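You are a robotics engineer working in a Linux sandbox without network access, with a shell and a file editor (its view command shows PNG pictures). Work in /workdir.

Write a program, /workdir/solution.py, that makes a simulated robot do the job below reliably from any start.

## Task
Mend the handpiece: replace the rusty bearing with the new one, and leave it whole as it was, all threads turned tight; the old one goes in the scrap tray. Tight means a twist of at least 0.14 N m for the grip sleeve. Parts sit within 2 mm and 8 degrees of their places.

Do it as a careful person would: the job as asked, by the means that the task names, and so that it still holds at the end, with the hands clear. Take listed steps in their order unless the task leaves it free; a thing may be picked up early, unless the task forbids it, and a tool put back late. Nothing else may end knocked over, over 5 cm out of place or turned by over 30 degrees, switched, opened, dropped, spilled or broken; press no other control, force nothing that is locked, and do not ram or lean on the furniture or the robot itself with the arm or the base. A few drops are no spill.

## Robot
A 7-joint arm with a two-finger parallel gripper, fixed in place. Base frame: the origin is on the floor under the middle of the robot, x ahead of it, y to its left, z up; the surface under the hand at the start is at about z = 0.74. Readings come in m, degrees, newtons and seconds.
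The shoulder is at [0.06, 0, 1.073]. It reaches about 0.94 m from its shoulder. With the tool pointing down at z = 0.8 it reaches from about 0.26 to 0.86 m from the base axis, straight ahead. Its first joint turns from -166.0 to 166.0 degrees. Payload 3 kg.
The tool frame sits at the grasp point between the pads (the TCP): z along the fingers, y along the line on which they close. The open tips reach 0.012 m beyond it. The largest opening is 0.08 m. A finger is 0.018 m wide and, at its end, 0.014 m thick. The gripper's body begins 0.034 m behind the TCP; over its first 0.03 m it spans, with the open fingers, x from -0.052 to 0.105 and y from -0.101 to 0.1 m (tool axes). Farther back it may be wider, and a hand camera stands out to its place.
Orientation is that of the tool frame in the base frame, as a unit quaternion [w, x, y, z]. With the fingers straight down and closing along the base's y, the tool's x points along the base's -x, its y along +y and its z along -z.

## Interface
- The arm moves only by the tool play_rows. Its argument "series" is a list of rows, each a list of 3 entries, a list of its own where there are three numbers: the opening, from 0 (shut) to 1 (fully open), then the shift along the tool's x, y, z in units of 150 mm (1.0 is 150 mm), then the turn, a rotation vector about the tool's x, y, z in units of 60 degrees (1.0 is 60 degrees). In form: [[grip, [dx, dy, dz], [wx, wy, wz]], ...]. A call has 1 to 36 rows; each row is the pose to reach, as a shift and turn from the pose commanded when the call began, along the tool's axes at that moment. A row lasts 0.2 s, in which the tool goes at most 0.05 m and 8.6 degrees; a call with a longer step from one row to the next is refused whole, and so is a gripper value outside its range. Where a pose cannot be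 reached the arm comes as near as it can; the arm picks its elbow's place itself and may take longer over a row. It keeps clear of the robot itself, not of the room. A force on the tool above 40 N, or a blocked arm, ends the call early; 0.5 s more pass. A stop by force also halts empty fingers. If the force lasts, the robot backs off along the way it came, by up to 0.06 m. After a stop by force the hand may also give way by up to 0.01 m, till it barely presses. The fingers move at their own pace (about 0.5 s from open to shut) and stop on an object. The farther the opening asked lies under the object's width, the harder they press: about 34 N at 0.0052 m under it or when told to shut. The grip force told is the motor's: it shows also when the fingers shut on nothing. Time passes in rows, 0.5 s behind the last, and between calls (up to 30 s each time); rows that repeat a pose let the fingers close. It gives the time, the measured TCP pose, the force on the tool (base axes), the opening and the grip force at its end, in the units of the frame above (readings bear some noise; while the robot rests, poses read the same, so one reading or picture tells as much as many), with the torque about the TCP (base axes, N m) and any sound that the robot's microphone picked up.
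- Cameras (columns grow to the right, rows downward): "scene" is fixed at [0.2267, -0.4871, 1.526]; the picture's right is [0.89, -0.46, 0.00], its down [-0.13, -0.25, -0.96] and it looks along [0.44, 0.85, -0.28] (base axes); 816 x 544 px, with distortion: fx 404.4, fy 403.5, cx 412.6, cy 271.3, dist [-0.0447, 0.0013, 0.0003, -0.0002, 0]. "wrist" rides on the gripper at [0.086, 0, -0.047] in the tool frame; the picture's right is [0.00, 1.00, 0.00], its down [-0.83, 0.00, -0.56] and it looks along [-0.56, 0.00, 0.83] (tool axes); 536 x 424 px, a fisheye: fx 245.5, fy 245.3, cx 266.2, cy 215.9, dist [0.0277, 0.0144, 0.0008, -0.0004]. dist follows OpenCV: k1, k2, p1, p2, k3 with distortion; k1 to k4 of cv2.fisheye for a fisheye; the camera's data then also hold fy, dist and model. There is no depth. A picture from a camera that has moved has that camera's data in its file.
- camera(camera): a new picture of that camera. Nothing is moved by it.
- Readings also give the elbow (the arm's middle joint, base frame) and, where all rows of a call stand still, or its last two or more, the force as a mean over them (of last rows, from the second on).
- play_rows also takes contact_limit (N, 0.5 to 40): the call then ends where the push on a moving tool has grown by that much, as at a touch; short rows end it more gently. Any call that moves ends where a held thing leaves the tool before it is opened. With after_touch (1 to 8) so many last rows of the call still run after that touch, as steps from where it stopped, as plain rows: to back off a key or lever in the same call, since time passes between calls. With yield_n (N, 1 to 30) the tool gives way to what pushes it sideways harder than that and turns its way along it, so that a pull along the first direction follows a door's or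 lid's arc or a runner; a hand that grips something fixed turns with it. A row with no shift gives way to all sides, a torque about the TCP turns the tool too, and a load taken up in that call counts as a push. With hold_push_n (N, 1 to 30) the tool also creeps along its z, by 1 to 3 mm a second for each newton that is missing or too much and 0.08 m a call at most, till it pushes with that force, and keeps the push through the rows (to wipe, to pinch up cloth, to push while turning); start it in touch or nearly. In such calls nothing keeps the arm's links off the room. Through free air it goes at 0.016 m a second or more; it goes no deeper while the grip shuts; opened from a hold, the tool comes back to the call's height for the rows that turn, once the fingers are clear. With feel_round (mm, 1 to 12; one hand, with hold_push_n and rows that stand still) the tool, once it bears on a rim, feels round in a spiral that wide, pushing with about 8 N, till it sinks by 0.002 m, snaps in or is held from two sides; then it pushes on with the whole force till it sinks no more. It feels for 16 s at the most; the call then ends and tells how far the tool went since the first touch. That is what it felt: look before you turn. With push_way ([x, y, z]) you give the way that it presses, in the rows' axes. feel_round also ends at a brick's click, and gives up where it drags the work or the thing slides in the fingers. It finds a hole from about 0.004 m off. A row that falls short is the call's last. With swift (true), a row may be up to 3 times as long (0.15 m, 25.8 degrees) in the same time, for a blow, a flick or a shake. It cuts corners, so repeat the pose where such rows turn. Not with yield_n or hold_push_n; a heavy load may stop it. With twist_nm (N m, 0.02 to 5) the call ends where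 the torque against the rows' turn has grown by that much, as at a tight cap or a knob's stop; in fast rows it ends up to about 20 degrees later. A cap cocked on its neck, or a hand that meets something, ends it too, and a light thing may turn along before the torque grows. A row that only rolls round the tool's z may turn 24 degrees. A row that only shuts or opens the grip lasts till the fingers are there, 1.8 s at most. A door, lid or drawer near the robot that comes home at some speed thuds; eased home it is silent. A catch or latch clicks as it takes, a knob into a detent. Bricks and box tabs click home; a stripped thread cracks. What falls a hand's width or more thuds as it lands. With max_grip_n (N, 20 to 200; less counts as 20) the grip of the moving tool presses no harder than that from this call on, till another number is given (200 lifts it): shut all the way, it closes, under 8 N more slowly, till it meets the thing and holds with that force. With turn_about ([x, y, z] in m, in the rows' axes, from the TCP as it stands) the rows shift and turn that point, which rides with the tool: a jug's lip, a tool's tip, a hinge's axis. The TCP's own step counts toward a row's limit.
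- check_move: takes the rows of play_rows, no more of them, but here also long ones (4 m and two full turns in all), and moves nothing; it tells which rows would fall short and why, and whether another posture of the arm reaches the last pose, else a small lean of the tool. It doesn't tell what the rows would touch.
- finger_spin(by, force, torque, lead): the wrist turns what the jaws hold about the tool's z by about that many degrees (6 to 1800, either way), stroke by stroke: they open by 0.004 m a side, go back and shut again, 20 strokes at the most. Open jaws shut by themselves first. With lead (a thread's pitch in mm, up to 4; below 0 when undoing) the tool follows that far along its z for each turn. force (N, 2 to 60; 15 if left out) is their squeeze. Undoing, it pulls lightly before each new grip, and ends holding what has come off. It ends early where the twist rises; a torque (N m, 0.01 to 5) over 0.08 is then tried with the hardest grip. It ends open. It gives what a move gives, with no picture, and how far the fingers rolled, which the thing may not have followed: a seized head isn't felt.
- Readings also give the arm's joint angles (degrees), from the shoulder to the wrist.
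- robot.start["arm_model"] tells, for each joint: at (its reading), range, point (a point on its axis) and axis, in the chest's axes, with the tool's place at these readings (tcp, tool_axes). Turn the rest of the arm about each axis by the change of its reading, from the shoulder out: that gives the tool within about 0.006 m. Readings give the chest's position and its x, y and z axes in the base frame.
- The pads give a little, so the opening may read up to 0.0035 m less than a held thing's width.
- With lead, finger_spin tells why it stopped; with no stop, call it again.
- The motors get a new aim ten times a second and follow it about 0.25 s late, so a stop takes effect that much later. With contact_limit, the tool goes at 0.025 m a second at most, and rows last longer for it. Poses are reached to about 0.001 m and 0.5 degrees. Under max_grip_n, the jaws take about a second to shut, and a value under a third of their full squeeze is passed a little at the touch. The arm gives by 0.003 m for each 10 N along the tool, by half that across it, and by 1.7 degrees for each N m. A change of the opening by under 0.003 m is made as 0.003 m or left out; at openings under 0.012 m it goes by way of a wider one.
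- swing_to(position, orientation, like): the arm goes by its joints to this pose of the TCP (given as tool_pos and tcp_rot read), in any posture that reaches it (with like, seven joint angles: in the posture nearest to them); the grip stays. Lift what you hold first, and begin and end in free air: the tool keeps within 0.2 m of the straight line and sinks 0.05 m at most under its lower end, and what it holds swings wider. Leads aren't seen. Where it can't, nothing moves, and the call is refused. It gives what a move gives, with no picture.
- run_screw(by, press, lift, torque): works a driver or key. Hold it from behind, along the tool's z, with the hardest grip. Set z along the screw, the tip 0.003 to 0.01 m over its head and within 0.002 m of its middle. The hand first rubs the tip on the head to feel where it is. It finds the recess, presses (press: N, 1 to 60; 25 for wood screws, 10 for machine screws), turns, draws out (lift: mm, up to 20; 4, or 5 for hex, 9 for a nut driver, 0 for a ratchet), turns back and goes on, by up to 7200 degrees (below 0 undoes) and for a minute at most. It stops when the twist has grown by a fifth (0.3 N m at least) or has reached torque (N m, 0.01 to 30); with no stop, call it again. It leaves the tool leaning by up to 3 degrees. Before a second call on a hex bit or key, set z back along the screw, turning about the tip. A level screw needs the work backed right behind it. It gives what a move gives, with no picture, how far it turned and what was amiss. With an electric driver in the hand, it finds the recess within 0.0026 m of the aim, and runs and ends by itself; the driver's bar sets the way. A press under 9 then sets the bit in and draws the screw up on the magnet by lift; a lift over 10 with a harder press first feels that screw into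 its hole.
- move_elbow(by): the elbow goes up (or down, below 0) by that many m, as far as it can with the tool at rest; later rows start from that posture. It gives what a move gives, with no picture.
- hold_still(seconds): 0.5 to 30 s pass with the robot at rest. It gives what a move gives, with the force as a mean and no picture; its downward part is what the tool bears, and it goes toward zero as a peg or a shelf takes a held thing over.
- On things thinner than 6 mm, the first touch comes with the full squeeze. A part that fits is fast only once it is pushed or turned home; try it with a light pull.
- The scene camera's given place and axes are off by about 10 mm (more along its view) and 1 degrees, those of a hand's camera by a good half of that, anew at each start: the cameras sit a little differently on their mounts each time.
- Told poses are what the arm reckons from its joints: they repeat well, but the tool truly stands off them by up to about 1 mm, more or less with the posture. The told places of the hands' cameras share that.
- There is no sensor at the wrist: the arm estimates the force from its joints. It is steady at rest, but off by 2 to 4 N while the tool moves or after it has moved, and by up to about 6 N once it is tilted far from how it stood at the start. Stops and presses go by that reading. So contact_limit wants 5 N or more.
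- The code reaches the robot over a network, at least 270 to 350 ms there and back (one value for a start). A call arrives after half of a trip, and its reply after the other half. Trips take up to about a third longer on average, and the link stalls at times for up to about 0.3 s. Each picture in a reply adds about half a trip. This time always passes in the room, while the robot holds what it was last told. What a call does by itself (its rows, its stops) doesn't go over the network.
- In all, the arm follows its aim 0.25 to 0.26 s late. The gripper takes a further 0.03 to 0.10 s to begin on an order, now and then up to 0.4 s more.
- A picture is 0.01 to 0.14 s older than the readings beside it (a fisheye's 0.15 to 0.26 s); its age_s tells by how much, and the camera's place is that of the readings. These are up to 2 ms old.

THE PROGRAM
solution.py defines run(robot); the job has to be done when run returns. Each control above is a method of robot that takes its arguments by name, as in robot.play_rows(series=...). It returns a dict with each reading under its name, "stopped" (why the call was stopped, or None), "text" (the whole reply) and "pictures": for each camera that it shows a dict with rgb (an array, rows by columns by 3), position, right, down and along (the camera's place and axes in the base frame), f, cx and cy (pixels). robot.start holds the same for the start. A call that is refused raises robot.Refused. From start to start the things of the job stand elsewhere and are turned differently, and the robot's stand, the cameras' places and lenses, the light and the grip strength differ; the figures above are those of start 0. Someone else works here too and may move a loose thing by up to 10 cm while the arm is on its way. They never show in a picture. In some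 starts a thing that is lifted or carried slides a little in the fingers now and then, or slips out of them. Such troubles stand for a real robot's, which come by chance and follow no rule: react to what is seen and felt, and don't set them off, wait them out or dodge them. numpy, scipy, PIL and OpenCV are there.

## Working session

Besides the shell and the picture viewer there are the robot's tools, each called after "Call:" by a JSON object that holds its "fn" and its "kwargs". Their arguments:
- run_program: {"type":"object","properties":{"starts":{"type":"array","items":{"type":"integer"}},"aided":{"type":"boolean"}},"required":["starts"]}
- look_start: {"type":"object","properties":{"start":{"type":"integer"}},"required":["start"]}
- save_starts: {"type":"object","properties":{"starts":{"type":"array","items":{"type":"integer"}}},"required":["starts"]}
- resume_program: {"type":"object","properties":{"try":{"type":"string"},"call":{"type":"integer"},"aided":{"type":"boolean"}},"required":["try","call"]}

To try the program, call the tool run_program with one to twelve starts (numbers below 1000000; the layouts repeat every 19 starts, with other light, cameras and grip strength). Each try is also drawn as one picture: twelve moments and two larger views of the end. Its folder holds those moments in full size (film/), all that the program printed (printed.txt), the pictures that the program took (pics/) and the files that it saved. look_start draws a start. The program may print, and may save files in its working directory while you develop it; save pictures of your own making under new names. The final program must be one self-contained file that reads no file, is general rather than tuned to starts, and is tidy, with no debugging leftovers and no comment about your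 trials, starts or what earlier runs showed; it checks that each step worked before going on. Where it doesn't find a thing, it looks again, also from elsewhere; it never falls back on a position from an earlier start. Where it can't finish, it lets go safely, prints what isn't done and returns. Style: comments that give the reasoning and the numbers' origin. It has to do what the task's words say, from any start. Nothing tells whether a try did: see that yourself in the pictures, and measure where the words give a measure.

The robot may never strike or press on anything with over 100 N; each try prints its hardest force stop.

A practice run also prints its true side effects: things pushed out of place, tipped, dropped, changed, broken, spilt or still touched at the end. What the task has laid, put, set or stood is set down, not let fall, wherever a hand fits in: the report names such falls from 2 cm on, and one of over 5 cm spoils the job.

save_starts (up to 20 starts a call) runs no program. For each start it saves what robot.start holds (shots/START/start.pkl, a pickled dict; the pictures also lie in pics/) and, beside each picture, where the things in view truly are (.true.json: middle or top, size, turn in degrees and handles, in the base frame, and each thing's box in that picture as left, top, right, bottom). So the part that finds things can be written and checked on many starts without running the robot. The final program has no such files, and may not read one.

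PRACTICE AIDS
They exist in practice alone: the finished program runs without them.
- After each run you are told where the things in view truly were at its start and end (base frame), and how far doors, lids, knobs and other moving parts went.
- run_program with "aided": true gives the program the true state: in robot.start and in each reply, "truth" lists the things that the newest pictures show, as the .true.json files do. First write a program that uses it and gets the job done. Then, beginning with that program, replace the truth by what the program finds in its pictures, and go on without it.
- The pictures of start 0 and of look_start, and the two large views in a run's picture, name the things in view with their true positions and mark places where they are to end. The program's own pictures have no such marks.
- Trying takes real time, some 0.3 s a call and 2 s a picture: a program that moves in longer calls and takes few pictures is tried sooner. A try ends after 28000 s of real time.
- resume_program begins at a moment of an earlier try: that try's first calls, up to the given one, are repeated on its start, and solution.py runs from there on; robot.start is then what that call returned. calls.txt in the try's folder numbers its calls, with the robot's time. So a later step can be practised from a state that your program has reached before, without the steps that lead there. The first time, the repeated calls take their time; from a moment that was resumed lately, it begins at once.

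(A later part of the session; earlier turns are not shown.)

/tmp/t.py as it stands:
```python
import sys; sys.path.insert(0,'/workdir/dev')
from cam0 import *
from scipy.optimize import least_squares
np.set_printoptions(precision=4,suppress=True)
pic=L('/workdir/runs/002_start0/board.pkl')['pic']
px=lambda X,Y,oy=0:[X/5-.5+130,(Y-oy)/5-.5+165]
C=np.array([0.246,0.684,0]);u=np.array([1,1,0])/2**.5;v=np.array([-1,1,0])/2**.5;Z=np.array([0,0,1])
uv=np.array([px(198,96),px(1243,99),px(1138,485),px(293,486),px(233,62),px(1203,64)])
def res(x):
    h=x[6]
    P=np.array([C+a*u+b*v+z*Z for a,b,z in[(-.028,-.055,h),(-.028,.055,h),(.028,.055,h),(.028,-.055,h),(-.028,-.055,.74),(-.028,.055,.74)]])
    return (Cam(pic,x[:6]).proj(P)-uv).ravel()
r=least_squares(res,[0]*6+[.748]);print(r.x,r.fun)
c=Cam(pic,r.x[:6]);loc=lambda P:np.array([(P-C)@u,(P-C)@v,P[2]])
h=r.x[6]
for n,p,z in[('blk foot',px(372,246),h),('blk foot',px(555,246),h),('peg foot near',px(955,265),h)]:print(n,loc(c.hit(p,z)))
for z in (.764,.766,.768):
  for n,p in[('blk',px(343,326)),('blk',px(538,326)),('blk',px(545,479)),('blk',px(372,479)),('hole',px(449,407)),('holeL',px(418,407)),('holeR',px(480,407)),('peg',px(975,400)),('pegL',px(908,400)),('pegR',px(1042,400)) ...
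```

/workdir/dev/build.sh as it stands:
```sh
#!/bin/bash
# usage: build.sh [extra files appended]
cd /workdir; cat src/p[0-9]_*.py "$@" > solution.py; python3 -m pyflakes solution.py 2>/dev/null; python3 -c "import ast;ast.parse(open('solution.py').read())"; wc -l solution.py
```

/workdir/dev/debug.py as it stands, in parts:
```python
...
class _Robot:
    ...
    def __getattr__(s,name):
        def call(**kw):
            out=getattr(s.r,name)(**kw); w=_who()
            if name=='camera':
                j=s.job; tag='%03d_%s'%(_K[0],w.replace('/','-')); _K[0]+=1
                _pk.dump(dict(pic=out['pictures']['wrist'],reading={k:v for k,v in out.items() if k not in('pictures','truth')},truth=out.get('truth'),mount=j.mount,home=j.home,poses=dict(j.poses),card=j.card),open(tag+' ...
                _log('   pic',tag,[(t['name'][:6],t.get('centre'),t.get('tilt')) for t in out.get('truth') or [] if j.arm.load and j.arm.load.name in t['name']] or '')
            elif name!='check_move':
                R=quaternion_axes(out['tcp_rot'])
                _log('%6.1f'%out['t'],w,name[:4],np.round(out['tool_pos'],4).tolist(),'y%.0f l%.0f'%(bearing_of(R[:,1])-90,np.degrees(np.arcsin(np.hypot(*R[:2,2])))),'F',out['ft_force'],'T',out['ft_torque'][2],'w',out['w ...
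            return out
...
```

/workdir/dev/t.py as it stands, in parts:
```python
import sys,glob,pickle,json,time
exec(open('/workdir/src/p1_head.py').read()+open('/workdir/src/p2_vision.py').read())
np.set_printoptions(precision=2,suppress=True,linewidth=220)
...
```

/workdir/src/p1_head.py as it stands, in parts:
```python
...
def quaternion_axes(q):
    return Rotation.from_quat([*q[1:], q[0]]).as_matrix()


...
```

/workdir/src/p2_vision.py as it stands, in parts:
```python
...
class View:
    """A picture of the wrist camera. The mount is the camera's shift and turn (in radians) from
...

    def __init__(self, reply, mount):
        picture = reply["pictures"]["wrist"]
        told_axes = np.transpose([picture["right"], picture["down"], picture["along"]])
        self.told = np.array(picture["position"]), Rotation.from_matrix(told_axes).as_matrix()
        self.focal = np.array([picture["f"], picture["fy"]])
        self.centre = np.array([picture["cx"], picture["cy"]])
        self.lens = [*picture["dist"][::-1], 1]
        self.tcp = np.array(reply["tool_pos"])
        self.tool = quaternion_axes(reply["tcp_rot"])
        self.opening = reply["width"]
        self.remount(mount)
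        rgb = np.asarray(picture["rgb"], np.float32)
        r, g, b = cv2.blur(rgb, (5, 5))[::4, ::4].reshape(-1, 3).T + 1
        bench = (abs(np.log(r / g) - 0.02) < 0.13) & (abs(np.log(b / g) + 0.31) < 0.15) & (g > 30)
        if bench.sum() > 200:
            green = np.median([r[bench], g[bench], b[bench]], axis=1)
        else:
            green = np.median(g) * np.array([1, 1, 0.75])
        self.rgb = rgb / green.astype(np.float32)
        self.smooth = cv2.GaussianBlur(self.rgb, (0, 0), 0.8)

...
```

```bash
cd /workdir && cat src/p4_job.py
```

```text
# ----------------------------------------------------------------------------------------- the job

TRAVEL = BENCH + 0.20   # at this TCP height a held sleeve passes well over the spindle
HOVER = 0.045           # the last picture is taken this far above the working height
TOUCH = 6               # N; the force estimate is off by up to 4 N while the arm moves
LEANS = (0, 8, 16, 24, -10, -20)
# Where a blocked part is tried next, in mm ahead and to the left. The fittings' chamfers catch
# from about 1 mm, and the camera judges ahead less well than sideways.
PROBES = ((0, 0), (1, 0), (-1, 0), (0, 1), (0, -1), (1.8, 0.8), (-1.8, -0.8), (1.8, -0.8),
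          (-1.8, 0.8), (0, 2), (0, -2), (3, 0), (-3, 0))
# Off the handpiece a part has a seat: on which thing, how far along it, and its lower end's height.
SEATS = {POLISHER: ("board", HOLE_AT, PLATE_TOP), SLEEVE: ("board", PEG_AT, PLATE_TOP),
         NEW_BEARING: ("holder", PIN_AT, PIN_SEAT), OLD_BEARING: ("tray", 0, TRAY_FLOOR)}
# The height of its lower end on the handpiece. Unscrewed, the sleeve rests on top of its thread.
HOMES = {POLISHER: POLISHER_TOP - POLISHER_LENGTH, SLEEVE: COLLAR_TOP + THREAD_TURNS * THREAD_PITCH,
         NEW_BEARING: BEARING_SEAT, OLD_BEARING: BEARING_SEAT}


class Workplace:
    """Where everything is, and how the hand gets there."""

    def __init__(self, robot):
        self.robot, self.arm = robot, Arm(robot)
        self.mount = np.zeros(6)
        self.home = self.card = None    # poses of the handpiece's axis and of the card
        self.poses = {}                 # of the loose things
        # A part is at "home" on the handpiece, on its "seat", in the "hand" or "astray".
        self.where = {POLISHER: "home", SLEEVE: "home", OLD_BEARING: "home", NEW_BEARING: "seat"}

    def look(self):
        return View(self.robot.camera(camera="wrist"), self.mount)

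    def beside_home(self, ahead, left, z):
        return placed([ahead, left, z], self.home)

    def survey(self):
        """Find the handpiece, the card and the loose things, and calibrate the camera on them."""
        arm, view = self.arm, View(self.robot.start, self.mount)
        # Lookouts lie high over everything, on an arc around the robot.
        lookouts = radial(arm.aim) + np.array([0, 40, -40, 80, -80])
        for yaw in [None, *lookouts]:
            if yaw is not None:
                arm.go(at(SHOULDER, 1.15) + 0.42 * heading(yaw), yaw, 0)
                view = self.look()
            for rough in search(view, STAND, view.tcp, 0.6):
                self.home = at(rough, nearest_turn(rough[2], radial(rough), 180))
                arm.go(self.beside_home(-0.03, 0, BENCH + 0.30), self.home[2], 0, FULL_OPENING)
                if self.calibrate():
                    return
        raise Setback("the handpiece was not found")

    def calibrate(self):
        """The camera sits up to 1 cm off its told place. Seen from several sides, the polisher's
        head, the stand and the plates agree only under the right mount."""
        arm, first = self.arm, self.look()
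        rough = search(first, STAND, self.home, 0.05)
        if not rough:
            return False
        stand = locate(first, STAND, at(rough[0], nearest_turn(rough[0][2], self.home[2], 180)), 5)[0]
        head, share = locate(first, head_outline(POLISHER_TOP), stand, 14)
        if share < 0.4:
            return False
        self.home = at(head, stand[2])
        outlines = {"head": head_outline(POLISHER_TOP), "stand": STAND}
        poses = {"head": head, "stand": stand}
        for name in ("board", "holder"):
            pose = identify(first, name, self.home, 0.35)
            if pose is not None:
                outlines[name], poses[name] = LOOSE[name], pose
        views, sightings = [first], []

        def sight(view, names, slack):
            for name in names:
                pose, share = locate(view, outlines[name], poses[name], slack)
                # A plate that is not about where it was may have been moved, and is left out.
                if share > 0.4 and (name not in LOOSE or distance(pose, poses[name]) < 0.008):
                    yield name, outlines[name], find_edges(view, outlines[name], pose)

        plates = [name for name in outlines if name in LOOSE]
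        sightings += sight(first, outlines, 0)
        for ahead, left, z, turn in ((0, 0, 0.23, 55), (0, 0, 0.23, -55), (-0.03, -0.11, 0.22, -10),
                                     (-0.03, 0.10, 0.22, 15), (0, 0, 0.205, 0)):
            arm.go(self.beside_home(ahead, left, BENCH + z), self.home[2] + turn)
            views.append(self.look())
            for names, slack in ((("head", "stand"), 20 if len(views) < 4 else 8), (plates, 6)):
                sightings += sight(views[-1], names, slack)
                self.mount, poses = adjust(sightings, self.mount, poses, "soft_l1")
        for view in views:
            view.remount(self.mount)
        sightings = [(name, outline, find_edges(edges.view, outline, poses[name]))
                     for name, outline, edges in sightings]
        self.mount, poses = adjust(sightings, self.mount, poses, "cauchy")
        if sum(name == "head" and support(edges, outline, poses[name]) > 0.5
               for name, outline, edges in sightings) < 4:
            self.mount = np.zeros(6)
            return False
        self.home = at(poses["head"], poses["stand"][2])
        self.card = find_card(first, self.home)
        for name in LOOSE:
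            if not any(self.recognise(name, view) for view in views):
                self.hunt(name)
        return True

    def recognise(self, name, view):
        """Look for a loose thing all over one picture."""
        known = self.poses.get(name)
        pose = identify(view, name, *((self.home, 0.4) if known is None else (known, 0.2)))
        if pose is None:
            return False
        if known is not None:
            pose[2] = nearest_turn(pose[2], known[2], 180)
        elif name != "tray":
            # A plate's ends differ by the dark hole in the block or by the bearing's blue seal.
            def mark(end):
                if name == "board":
                    return view.dark_spot(placed([HOLE_AT, 0, BLOCK_TOP], end), 0.0015, 0.0055)
                seal = placed([PIN_AT, 0, PIN_SEAT + BEARING_HEIGHT], end) + circle(0.0065, 0)
                r, _, b = view.colours(seal).mean(axis=0)
                return b / r
            pose = max(pose, pose + [0, 0, 180], key=mark)
        self.poses[name] = pose
        return True

    def lookouts(self):
        """Pictures from high over the work, from several sides."""
        for ahead, left, turn in ((-0.03, 0, 0), (-0.05, -0.16, -20), (-0.05, 0.16, 20),
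                                  (-0.20, 0, 0), (-0.03, -0.10, 60), (-0.03, 0.10, -60)):
            self.travel(self.beside_home(ahead, left, 0), self.home[2] + turn, self.arm.lean,
                        height=BENCH + 0.28)
            yield self.look()

    def hunt(self, name):
        if not any(self.recognise(name, view) for view in self.lookouts()):
            raise Setback(f"the {name} was not found")

    def track(self, name, view):
        """Measure a loose thing again; False if it is not about where it was."""
        pose, share = locate(view, LOOSE[name], self.poses[name])
        if share < 0.35 or distance(pose, self.poses[name]) > 0.005:
            return False
        self.poses[name] = pose
        return True

    def seat(self, part):
        """Where a part's lower end is on its seat."""
        name, along, z = SEATS[part]
        return placed([along, 0, z], self.poses[name])

    def obstacles(self, part, near):
        """Points of all that the hand has to miss near a point, but for the part it deals with."""
        fitted = {other for other in self.where if self.where[other] == "home" and other is not part}
        points = [post(self.home, SLEEVE_RADIUS, BENCH + 0.04, COLLAR_TOP + 0.005),
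                  placed(box_outline("blue", (0.027, 0.027), BENCH + 0.042, 0).points, self.home),
                  post(self.beside_home(0, -0.04, 0), 0.012, BENCH + 0.015, BENCH + 0.04)]    # knob
        if distance(near, self.home) > 0.01:
            points.append(post(self.home, SLEEVE_RADIUS if SLEEVE in fitted else BEARING_RADIUS,
                               COLLAR_TOP, POLISHER_TOP if POLISHER in fitted else SPINDLE_TOP))
        if self.card is not None:
            up, across = np.mgrid[0:CARD_LENGTH:0.01, -CARD_WIDTH / 2 - 0.02:CARD_WIDTH / 2 + 0.021:0.01]
            slope = np.radians(CARD_LEAN)
            face = np.stack([up * np.sin(slope) - 0.005, across, BENCH + up * np.cos(slope)], axis=-1)
            points.append(placed(face.reshape(-1, 3), self.card))
        if "tray" in self.poses:
            points.append(placed(box_outline("red", (0.053, 0.038), TRAY_RIM, 0).points, self.poses["tray"]))
        sleeve_top = PLATE_TOP + SLEEVE_LENGTH if self.where[SLEEVE] == "seat" else PEG_TOP
        block_top = PLATE_TOP + POLISHER_LENGTH if self.where[POLISHER] == "seat" else BLOCK_TOP
        for name, along, radius, top in (("board", PEG_AT, SLEEVE_RADIUS, sleeve_top),
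                                         ("board", HOLE_AT, 0.012, block_top),
                                         ("holder", PIN_AT, 0.007, PEG_TOP), ("holder", -PIN_AT, 0.007, PEG_TOP)):
            if name in self.poses and distance(near, placed([along, 0, 0], self.poses[name])) > 0.005:
                points.append(post(placed([along, 0, 0], self.poses[name]), radius, PLATE_TOP, top))
        points = np.vstack(points)
        return points[np.linalg.norm(points[:, :2] - near[:2], axis=1) < 0.25]

    def stance(self, part, point, leans):
        """The best (cost, yaw, lean) for working at a point, straight down from above. The hand
        likes to face the bench upright, to keep 12 mm clear and to stay short of full stretch."""
        obstacles, choices = self.obstacles(part, point), []
        column = [at(point, z) for z in np.linspace(point[2], max(point[2], TRAVEL), 4)]
        for lean in leans:
            # The last joint allows yaws from 119 degrees right of the radial to 209 left of it.
            for yaw in self.home[2] + np.arange(-150, 241, 10):
                if -105 < yaw - radial(point) < 195:
                    axes = tool_axes(yaw, lean)
                    room = min(clearance(p, axes, part.opening, obstacles) for p in column)
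                    stretch = max(wrist_reach(p, axes) for p in column)
                    cost = (abs(yaw - self.home[2]) / 100 + abs(lean) / 8
                            + 600 * max(0, 0.012 - room) + 1000 * max(0, stretch - 0.706))
                    choices.append((cost, yaw, lean))
        return min(choices)

    def travel(self, point, yaw, lean, opening=None, height=TRAVEL):
        """Up, and over to above a point; higher than usual where the card is in the way."""
        arm = self.arm
        obstacles = self.obstacles(arm.load, (arm.aim + at(point, 0)) / 2)
        for z in (height, BENCH + 0.26, BENCH + 0.32):
            z = max(z, height)
            way = np.linspace(np.r_[at(arm.aim, z), arm.yaw, arm.lean], np.r_[at(point, z), yaw, lean], 12)
            if all(clearance(p[:3], tool_axes(*p[3:]), arm.opening, obstacles) > 0.01 for p in way):
                break
        if arm.aim[2] < z - 0.002:
            arm.to_height(z, step=0.025)
        arm.go(at(point, z), yaw, lean, opening, step=0.03 if arm.load else 0.04)

    def approach(self, part, leans):
        """Hover over a part's seat, which someone may have moved meanwhile. Gives the seat as
        measured from there, and that picture."""
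        arm, name = self.arm, SEATS[part][0]
        for _ in range(6):
            target = self.seat(part) + part.hang * UP
            _, yaw, lean = self.stance(part, target, leans)
            self.travel(target, yaw, lean, None if arm.load else part.opening)
            view, planned = self.look(), dict(self.poses)
            for other in LOOSE:
                plain = view.sees(placed(LOOSE[other].points, self.poses[other])).mean() > 0.7
                if (plain or other == name) and not self.track(other, view):
                    if not self.recognise(other, view) and other == name:
                        self.hunt(name)
            if distance(arm.aim, target) > 0.005 or any(
                    distance(planned[other], self.poses[other]) > 0.005 for other in LOOSE):
                continue
            arm.go(self.seat(part) + (part.hang + HOVER) * UP, step=0.03)
            view = self.look()
            if self.track(name, view):
                return self.seat(part), view
        raise Setback(f"the {name} could not be measured")

    def over_home(self, part, leans):
        arm = self.arm
        _, yaw, lean = self.stance(part, at(self.home, HOMES[part] + part.hang), leans)
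        self.travel(self.home, yaw, lean, None if arm.load else part.opening)

    def is_at(self, part, foot, view):
        """Does the picture show a part standing with its lower end at a point?"""
        if part is POLISHER:
            return view.shows("green", foot + circle(0.0065, POLISHER_LENGTH - 0.001)).mean() > 0.5
        if part is SLEEVE:
            return view.dark_spot(foot + SLEEVE_LENGTH * UP, 0.003, 0.0063) > 0.4
        colour = "blue" if part is NEW_BEARING else "rust"
        return view.shows(colour, foot + circle(0.0065, BEARING_HEIGHT)).mean() > 0.25

    def is_seated(self, part, view):
        if part is not OLD_BEARING:
            return self.is_at(part, self.seat(part), view)
        floor = np.stack(np.broadcast_arrays(np.arange(-0.05, 0.05, 0.001)[:, None],
                                             np.arange(-0.035, 0.035, 0.001), TRAY_FLOOR + 0.005), axis=-1)
        # The bearing covers some 200 of these square millimetres.
        return view.shows("rust", placed(floor, self.poses["tray"])).sum() > 70

    def is_home(self, part, view):
        if part is SLEEVE:
            # It is there if it hides the bearing.
            return not any(self.is_at(bearing, at(self.home, BEARING_SEAT), view)
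                           for bearing in (OLD_BEARING, NEW_BEARING))
        # A polisher that is not pushed home stands higher.
        return any(self.is_at(part, at(self.home, HOMES[part] + up), view)
                   for up in ((0, 0.005, 0.01) if part is POLISHER else (0,)))


class Repair(Workplace):
    """The steps of the job. Each is checked, and tried again from what is then seen."""

    def __init__(self, robot):
        super().__init__(robot)
        self.screwed = True
        self.offset = 0.0       # how far ahead of the TCP the held part's axis is
        self.tip = np.zeros(3)  # and how far its lower end is off that axis, ahead and to the left

    def bring(self, part, goals):
        """Move a part to the first of the goals, until it is found at one of them."""
        for _ in range(6):
            if self.where[part] in goals:
                return
            try:
                if self.where[part] != "hand":
                    self.take(part, goals[0])
                (self.fit if goals[0] == "home" else self.park)(part)
            except Setback as setback:
                print(f"{part.name}: {setback}")
                if not self.arm.load:
                    self.arm.go(opening=max(self.arm.opening, part.opening))
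                    self.where[part] = self.whereabouts(part)
        if self.where[part] not in goals:
            raise Setback(f"the {part.name} could not be moved")

    def whereabouts(self, part):
        self.where[part] = "astray"
        self.over_home(part, (0,))
        if self.is_home(part, self.look()):
            return "home"
        return "seat" if self.is_seated(part, self.approach(part, LEANS)[1]) else "astray"

    def shared_lean(self, part):
        """A part stays upright only if it is set down with the lean with which it was picked up."""
        ends = at(self.home, HOMES[part] + part.hang), self.seat(part) + part.hang * UP
        return min(LEANS, key=lambda lean: sum(self.stance(part, end, (lean,))[0] for end in ends))

    def close_on(self, part, point):
        """Come down around a part that stands at a point, and grip it."""
        arm = self.arm
        if not arm.go(point, step=0.005, touch=TOUCH + 2) and not arm.go(point, step=0.003, touch=TOUCH + 2):
            raise Setback(f"the fingers met something beside the {part.name}")
        arm.grip(part)
        self.where[part] = "hand"
        self.offset, self.tip = (point - arm.position) @ heading(arm.yaw), np.zeros(3)

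    def take(self, part, goal):
        if self.where[part] == "astray":
            raise Setback("it lies astray")
        lean = 0 if part is OLD_BEARING else self.shared_lean(part)
        if self.where[part] == "home":
            self.take_off(part, lean)
        else:
            self.pick_up(part, lean)

    def take_off(self, part, lean):
        """Take a part off the handpiece."""
        arm, grip = self.arm, at(self.home, HOMES[part] + part.hang)
        self.over_home(part, (0,) if part is SLEEVE and self.screwed else (lean,))
        view = self.look()
        if part is POLISHER:
            grip[2] -= min(0, sag(view, head_outline(POLISHER_TOP), self.home))
        elif part is SLEEVE and self.screwed:
            self.unscrew()
        elif not self.is_home(part, view):
            raise Setback("it is not on the handpiece")
        if arm.load and abs(lean) > 1:
            # The sleeve is unscrewed upright, and then gripped anew with the lean.
            arm.go(grip - 0.004 * UP, step=0.003, touch=TOUCH)
            arm.release(part.opening)
            self.over_home(part, (lean,))
        if not arm.load:
            arm.go(grip + 0.015 * UP, step=0.02)
            self.close_on(part, grip)
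        # Straight up and slowly, until the part is off the spindle.
        arm.go(at(self.home, SPINDLE_TOP + part.hang + 0.008), step=0.004 if part is POLISHER else 0.008)

    def unscrew(self):
        arm = self.arm
        arm.go(at(self.home, SPINDLE_TOP), step=0.02)
        arm.go(at(self.home, COLLAR_TOP + SLEEVE.hang), step=0.005, touch=TOUCH + 2)
        # A call ends after a minute, short of the three turns.
        for _ in range(5):
            if "come off" in arm.spin(by=-1200, force=60, lead=-1000 * THREAD_PITCH):
                self.screwed = False
                arm.grip(SLEEVE)
                self.where[SLEEVE] = "hand"
                self.offset, self.tip = (at(self.home, 0) - arm.position) @ heading(arm.yaw), np.zeros(3)
                return
        raise Setback("it did not come off its thread")

    def pick_up(self, part, lean):
        """Take a part from its seat."""
        arm, name = self.arm, SEATS[part][0]
        foot, view = self.approach(part, (lean,))
        if not self.is_seated(part, view):
            raise Setback(f"it is not on the {name}")
        self.close_on(part, foot + part.hang * UP)
        arm.to_height(foot[2] + part.hang + 0.012, step=0.003)
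        # A part that jams takes the light plate along; then it is set back and gripped anew.
        if not self.track(name, self.look()) and not self.recognise(name, self.look()):
            arm.to_height(foot[2] + part.hang - 0.002, step=0.003, touch=TOUCH)
            arm.release(part.opening)
            raise Setback(f"the {name} came along")
        arm.to_height(foot[2] + part.hang + HOVER, step=0.008)
        if part is POLISHER:
            self.measure_tip(self.look())

    def hang(self, part, view):
        """How far below the TCP the held part now ends; it may have slid in the fingers."""
        axis = view.tcp + self.offset * heading(self.arm.yaw)
        top = view.tcp[2] - part.hang + (POLISHER_LENGTH if part is POLISHER else SLEEVE_LENGTH)
        if part is POLISHER:
            return part.hang + sag(view, head_outline(top), axis)
        if part is SLEEVE:
            # The hole in its top shows about 0.7 mm high, as its near rim hides some of the dark.
            return part.hang + sag(view, round_outline("dark", 0.0048, top), axis) + 0.0007
        return part.hang

    def measure_tip(self, view):
        """The polisher can hang crooked by a few degrees, which is millimetres at its tip."""
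        head = view.tcp + self.offset * heading(self.arm.yaw)
        head[2] += POLISHER.hang - self.hang(POLISHER, view)
        self.tip = turned(shank_tip(view, head), -self.arm.yaw)

    def insert(self, part, foot, mouth, hang, force=TOUCH):
        """Lower the held part until its lower end, which enters at the height of the mouth, is at
        the foot. Where it is blocked, it is tried again a little aside."""
        arm = self.arm
        # A bearing's slide in the fingers is not measured, so it is given more room.
        play = 0.004 if part in (POLISHER, SLEEVE) else 0.010
        level = mouth + hang + play
        for probe in PROBES:
            axis = foot + turned([probe[0] / 1000 - self.offset, probe[1] / 1000, 0], arm.yaw)
            entry = axis - turned(self.tip, arm.yaw)
            arm.go(at(entry, level), step=0.01)
            # The tip goes in first; then the hand comes over it, which sets the part upright.
            if level > mouth + hang and self.tip.any():
                if not arm.go(at(entry, mouth + hang - 0.004), step=0.002, touch=force):
                    arm.to_height(level, step=0.005)
                    continue
            # A touch may be no more than a chamfer that guides the part, so it is followed up.
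            for _ in range(4):
                before = arm.position[2]
                arm.go(at(axis, foot[2] + hang - 0.003), step=0.004, touch=force)
                if arm.position[2] < foot[2] + hang + play:
                    return
                if before - arm.position[2] < 0.001:
                    break
            level = arm.position[2] + 0.004
            arm.to_height(level, step=0.005)
        arm.to_height(mouth + hang + play, step=0.005)
        raise Setback("it would not go into its place")

    def park(self, part):
        """Put the held part on its seat."""
        arm, name = self.arm, SEATS[part][0]
        # The rusty bearing need not stay upright.
        foot, view = self.approach(part, LEANS if part is OLD_BEARING else (arm.lean,))
        if part is OLD_BEARING:
            arm.go(foot + 0.03 * UP, step=0.02)
            arm.go(foot + (FINGERTIP + 0.002) * UP, step=0.004, touch=TOUCH)
        else:
            if part is POLISHER:
                self.measure_tip(view)
            self.insert(part, foot, BLOCK_TOP if part is POLISHER else PEG_TOP, self.hang(part, view))
        if not self.track(name, self.look()) and not self.recognise(name, self.look()) \
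                or distance(self.seat(part), foot) > 0.005:
            raise Setback(f"the {name} is no longer under it")
        arm.release(part.width + 0.008)
        arm.to_height(foot[2] + part.hang + HOVER + 0.02, opening=part.opening, step=0.015)
        view = self.look()
        self.track(name, view)
        if not self.is_seated(part, view):
            raise Setback(f"it did not stay on the {name}")
        self.where[part] = "seat"

    def fit(self, part):
        """Put the held part on the handpiece."""
        arm, foot = self.arm, at(self.home, HOMES[part])
        self.over_home(part, (arm.lean,))
        hang = self.hang(part, self.look())
        # The polisher has to pass the chuck's catch, which takes some 15 N.
        self.insert(part, foot, SPINDLE_TOP, hang, 18 if part is POLISHER else TOUCH)
        arm.release(part.opening)
        self.over_home(part, (0,))
        if not self.is_home(part, self.look()):
            raise Setback("it did not stay on the handpiece")
        self.where[part] = "home"

    def tighten(self):
        """Run the sleeve down its thread, and turn it tight."""
        arm = self.arm
        self.over_home(SLEEVE, (0,))
        arm.go(at(self.home, SPINDLE_TOP), step=0.02)
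        arm.go(at(self.home, HOMES[SLEEVE] + SLEEVE.hang), step=0.005, touch=TOUCH + 2)
        print("gap before", collar_gap(self.look(), self.home))
        self.screwed = True
        for _ in range(6):
            reason = arm.spin(by=1200, force=30, lead=1000 * THREAD_PITCH, torque=0.22)
            if "twist" in reason and collar_gap(self.look(), self.home) < 0.001:
                break
        else:
            raise Setback("the grip sleeve did not run down its thread")
        arm.go(at(self.home, COLLAR_TOP + SLEEVE.hang + 0.001), self.home[2] + 30, 0, SLEEVE.opening)
        for _ in range(2):
            arm.grip(SLEEVE)
            arm.go(yaw=arm.yaw - 35)
            loaded = arm.twist(), arm.twist()
            arm.release(SLEEVE.opening)
            print("twist", loaded, arm.twist(), arm.twist())

    def press_polisher(self):
        self.over_home(POLISHER, (0,))
        print("polisher sag", sag(self.look(), head_outline(POLISHER_TOP), self.home))

    def steps(self):
        return (("find the handpiece", self.survey),
                ("pull the polisher", lambda: self.bring(POLISHER, ("seat", "astray"))),
                ("take off the grip sleeve", lambda: self.bring(SLEEVE, ("seat", "astray"))),
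                ("scrap the rusty bearing", lambda: self.bring(OLD_BEARING, ("seat",))),
                ("fit the new bearing", lambda: self.bring(NEW_BEARING, ("home",))),
                ("put on the grip sleeve", lambda: self.bring(SLEEVE, ("home",))),
                ("tighten the grip sleeve", self.tighten),
                ("put in the polisher", lambda: self.bring(POLISHER, ("home",))),
                ("press the polisher home", self.press_polisher))

    def withdraw(self):
        self.arm.to_height(max(self.arm.aim[2], BENCH + 0.28))


def run(robot):
    repair = Repair(robot)
    steps = repair.steps()
    for number, (name, step) in enumerate(steps):
        try:
            step()
        except (Setback, robot.Refused) as reason:
            print(f"Stopped: {reason}. Not done: " + "; ".join(name for name, _ in steps[number:]) + ".")
            break
    else:
        print("The handpiece is mended.")
    repair.withdraw()
```

Call:
{"fn": "run_program", "kwargs": {"starts": [7]}}

```text
start 7: the program ran to its end; ended at 4 s after 2 calls; force stops 0; side effects: none; picture: runs/013_start7/film.png
truly, at the start (base frame, m): new bearing middle [0.51, -0.037, 0.765], turned -62.0 degrees; grip sleeve middle [0.608, 0.0, 0.853], turned -90.0 degrees; rubber polisher middle [0.608, 0.0, 0.892], turned -90.0 degrees; scrap tray top [0.635, -0.171, 0.744], turned -87.0 degrees; bearing holder middle [0.521, -0.059, 0.753], turned -62.0 degrees; scrap tray middle [0.635, -0.171, 0.751], turned -87.0 degrees
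truly, at the end (base frame, m): new bearing middle [0.51, -0.037, 0.765], turned -62.0 degrees; grip sleeve middle [0.608, 0.0, 0.853], turned -90.0 degrees; rubber polisher middle [0.608, 0.0, 0.892], turned -90.0 degrees; scrap tray top [0.635, -0.171, 0.744], turned -87.0 degrees; bearing holder middle [0.521, -0.059, 0.753], turned -62.0 degrees; parts board middle [0.608, 0.16, 0.754], turned -90.0 degrees; scrap tray middle [0.635, -0.171, 0.751], turned -87.0 degrees; leaflet middle [0.857, -0.085, 0.873], turned -87.0 degrees
Traceback (most recent call last):
  File "solution.py", line 1126, in run
    try: _plain_run(r)
         ~~~~~~~~~~^^^
  File "solution.py", line 1071, in run
    step()
    ~~~~^^
  File "solution.py", line 622, in survey
    if self.calibrate():
       ~~~~~~~~~~~~~~^^
  File "solution.py", line 629, in calibrate
    arm, first = self.arm, self.look()
                           ~~~~~~~~~^^
  File "solution.py", line 605, in look
    return View(self.robot.camera(camera="wrist"), self.mount)
  File "solution.py", line 145, in __init__
    self.tcp = np.array(reply["tool_pos"])
                        ~~~~~^^^^^^^^^^^^
KeyError: 'tool_pos'
```

```bash
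cd /workdir && python3 - <<'E'
import re
p='src/p2_vision.py'; s=open(p).read()
s=s.replace('''    def __init__(self, reply, mount):
        picture = reply["pictures"]["wrist"]
''','''    def __init__(self, reply, reading, mount):
        picture = reply["pictures"]["wrist"]
''').replace('''        self.tcp = np.array(reply["tool_pos"])
        self.tool = quaternion_axes(reply["tcp_rot"])
        self.opening = reply["width"]''','''        self.tcp = np.array(reading["tool_pos"])
        self.tool = quaternion_axes(reading["tcp_rot"])
        self.opening = reading["width"]''')
open(p,'w').write(s)
p='src/p4_job.py'; s=open(p).read()
s=s.replace('View(self.robot.camera(camera="wrist"), self.mount)','View(self.robot.camera(camera="wrist"), self.arm.now, self.mount)')
s=s.replace('View(self.robot.start, self.mount)','View(self.robot.start, self.robot.start, self.mount)')
open(p,'w').write(s)
p='dev/debug.py'; s=open(p).read()
s=s.replace("reading={k:v for k,v in out.items() if k not in('pictures','truth')}","reading={k:v for k,v in j.arm.now.items() if k not in('pictures','truth')}")
open(p,'w').write(s)
E
cat dev/t.py; dev/build.sh dev/debug.py
```

```text
import sys,glob,pickle,json,time
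exec(open('/workdir/src/p1_head.py').read()+open('/workdir/src/p2_vision.py').read())
np.set_printoptions(precision=2,suppress=True,linewidth=220)
def L(f): return pickle.load(open(f,'rb'))
def load(f,m=None):
    d=L(f); r=dict(d.get('now',{})); r.update(d['reading']); r['pictures']={'wrist':d['pic']}
    v=View(r,d.get('mount',np.zeros(6)) if m is None else m); v.truth={t['name']:t for t in d.get('truth') or []}; v.file=f; return v
def tpose(t): return np.array([*(t.get('centre') or t['top'])[:2],t['yaw']])
def show(v,obs=(),out=None,sc=3):
    im=np.clip(v.rgb*[135,135,102],0,255).astype(np.uint8)[:,:,::-1]; im=cv2.resize(im,None,fx=sc,fy=sc,interpolation=cv2.INTER_CUBIC)
    for uv,col in obs:
        for p in np.reshape(uv,(-1,2)): cv2.circle(im,tuple(int(x) for x in (p+.5)*sc*16-8),16,col,-1,cv2.LINE_AA,4)
    if out: cv2.imwrite(out,im[::-1,::-1])
    return im
1128 solution.py
```

Call:
{"fn": "run_program", "kwargs": {"starts": [7]}}

```text
start 7: the program ran to its end; ended at 525 s after 214 calls; force stops 0; side effects: none; picture: runs/014_start7/film.png
truly, at the start (base frame, m): new bearing middle [0.51, -0.037, 0.765], turned -62.0 degrees; grip sleeve middle [0.608, 0.0, 0.853], turned -90.0 degrees; rubber polisher middle [0.608, 0.0, 0.892], turned -90.0 degrees; scrap tray top [0.635, -0.171, 0.744], turned -87.0 degrees; bearing holder middle [0.521, -0.059, 0.753], turned -62.0 degrees; scrap tray middle [0.635, -0.171, 0.751], turned -87.0 degrees
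truly, at the end (base frame, m): grip sleeve middle [0.608, 0.0, 0.853], turned 96.0 degrees; rubber polisher middle [0.608, 0.0, 0.892], turned -90.0 degrees; rusty bearing middle [0.625, -0.203, 0.747], turned -40.0 degrees; scrap tray top [0.635, -0.171, 0.744], turned -87.0 degrees; bearing holder middle [0.521, -0.06, 0.753], turned -62.0 degrees; parts board middle [0.607, 0.159, 0.754], turned -91.0 degrees; leaflet middle [0.857, -0.085, 0.873], turned -87.0 degrees; scrap tray middle [0.635, -0.171, 0.751], turned -87.0 degrees
polisher: it would not go into its place
rusty bearing: it did not stay on the tray
rusty bearing: it lies astray
gap before 0.0032500000000000003
twist (-0.28, -0.3) -0.29 -0.29
twist (0.21, 0.21) 0.04 0.04
polisher sag -0.0004000000000000947
The handpiece is mended.
```

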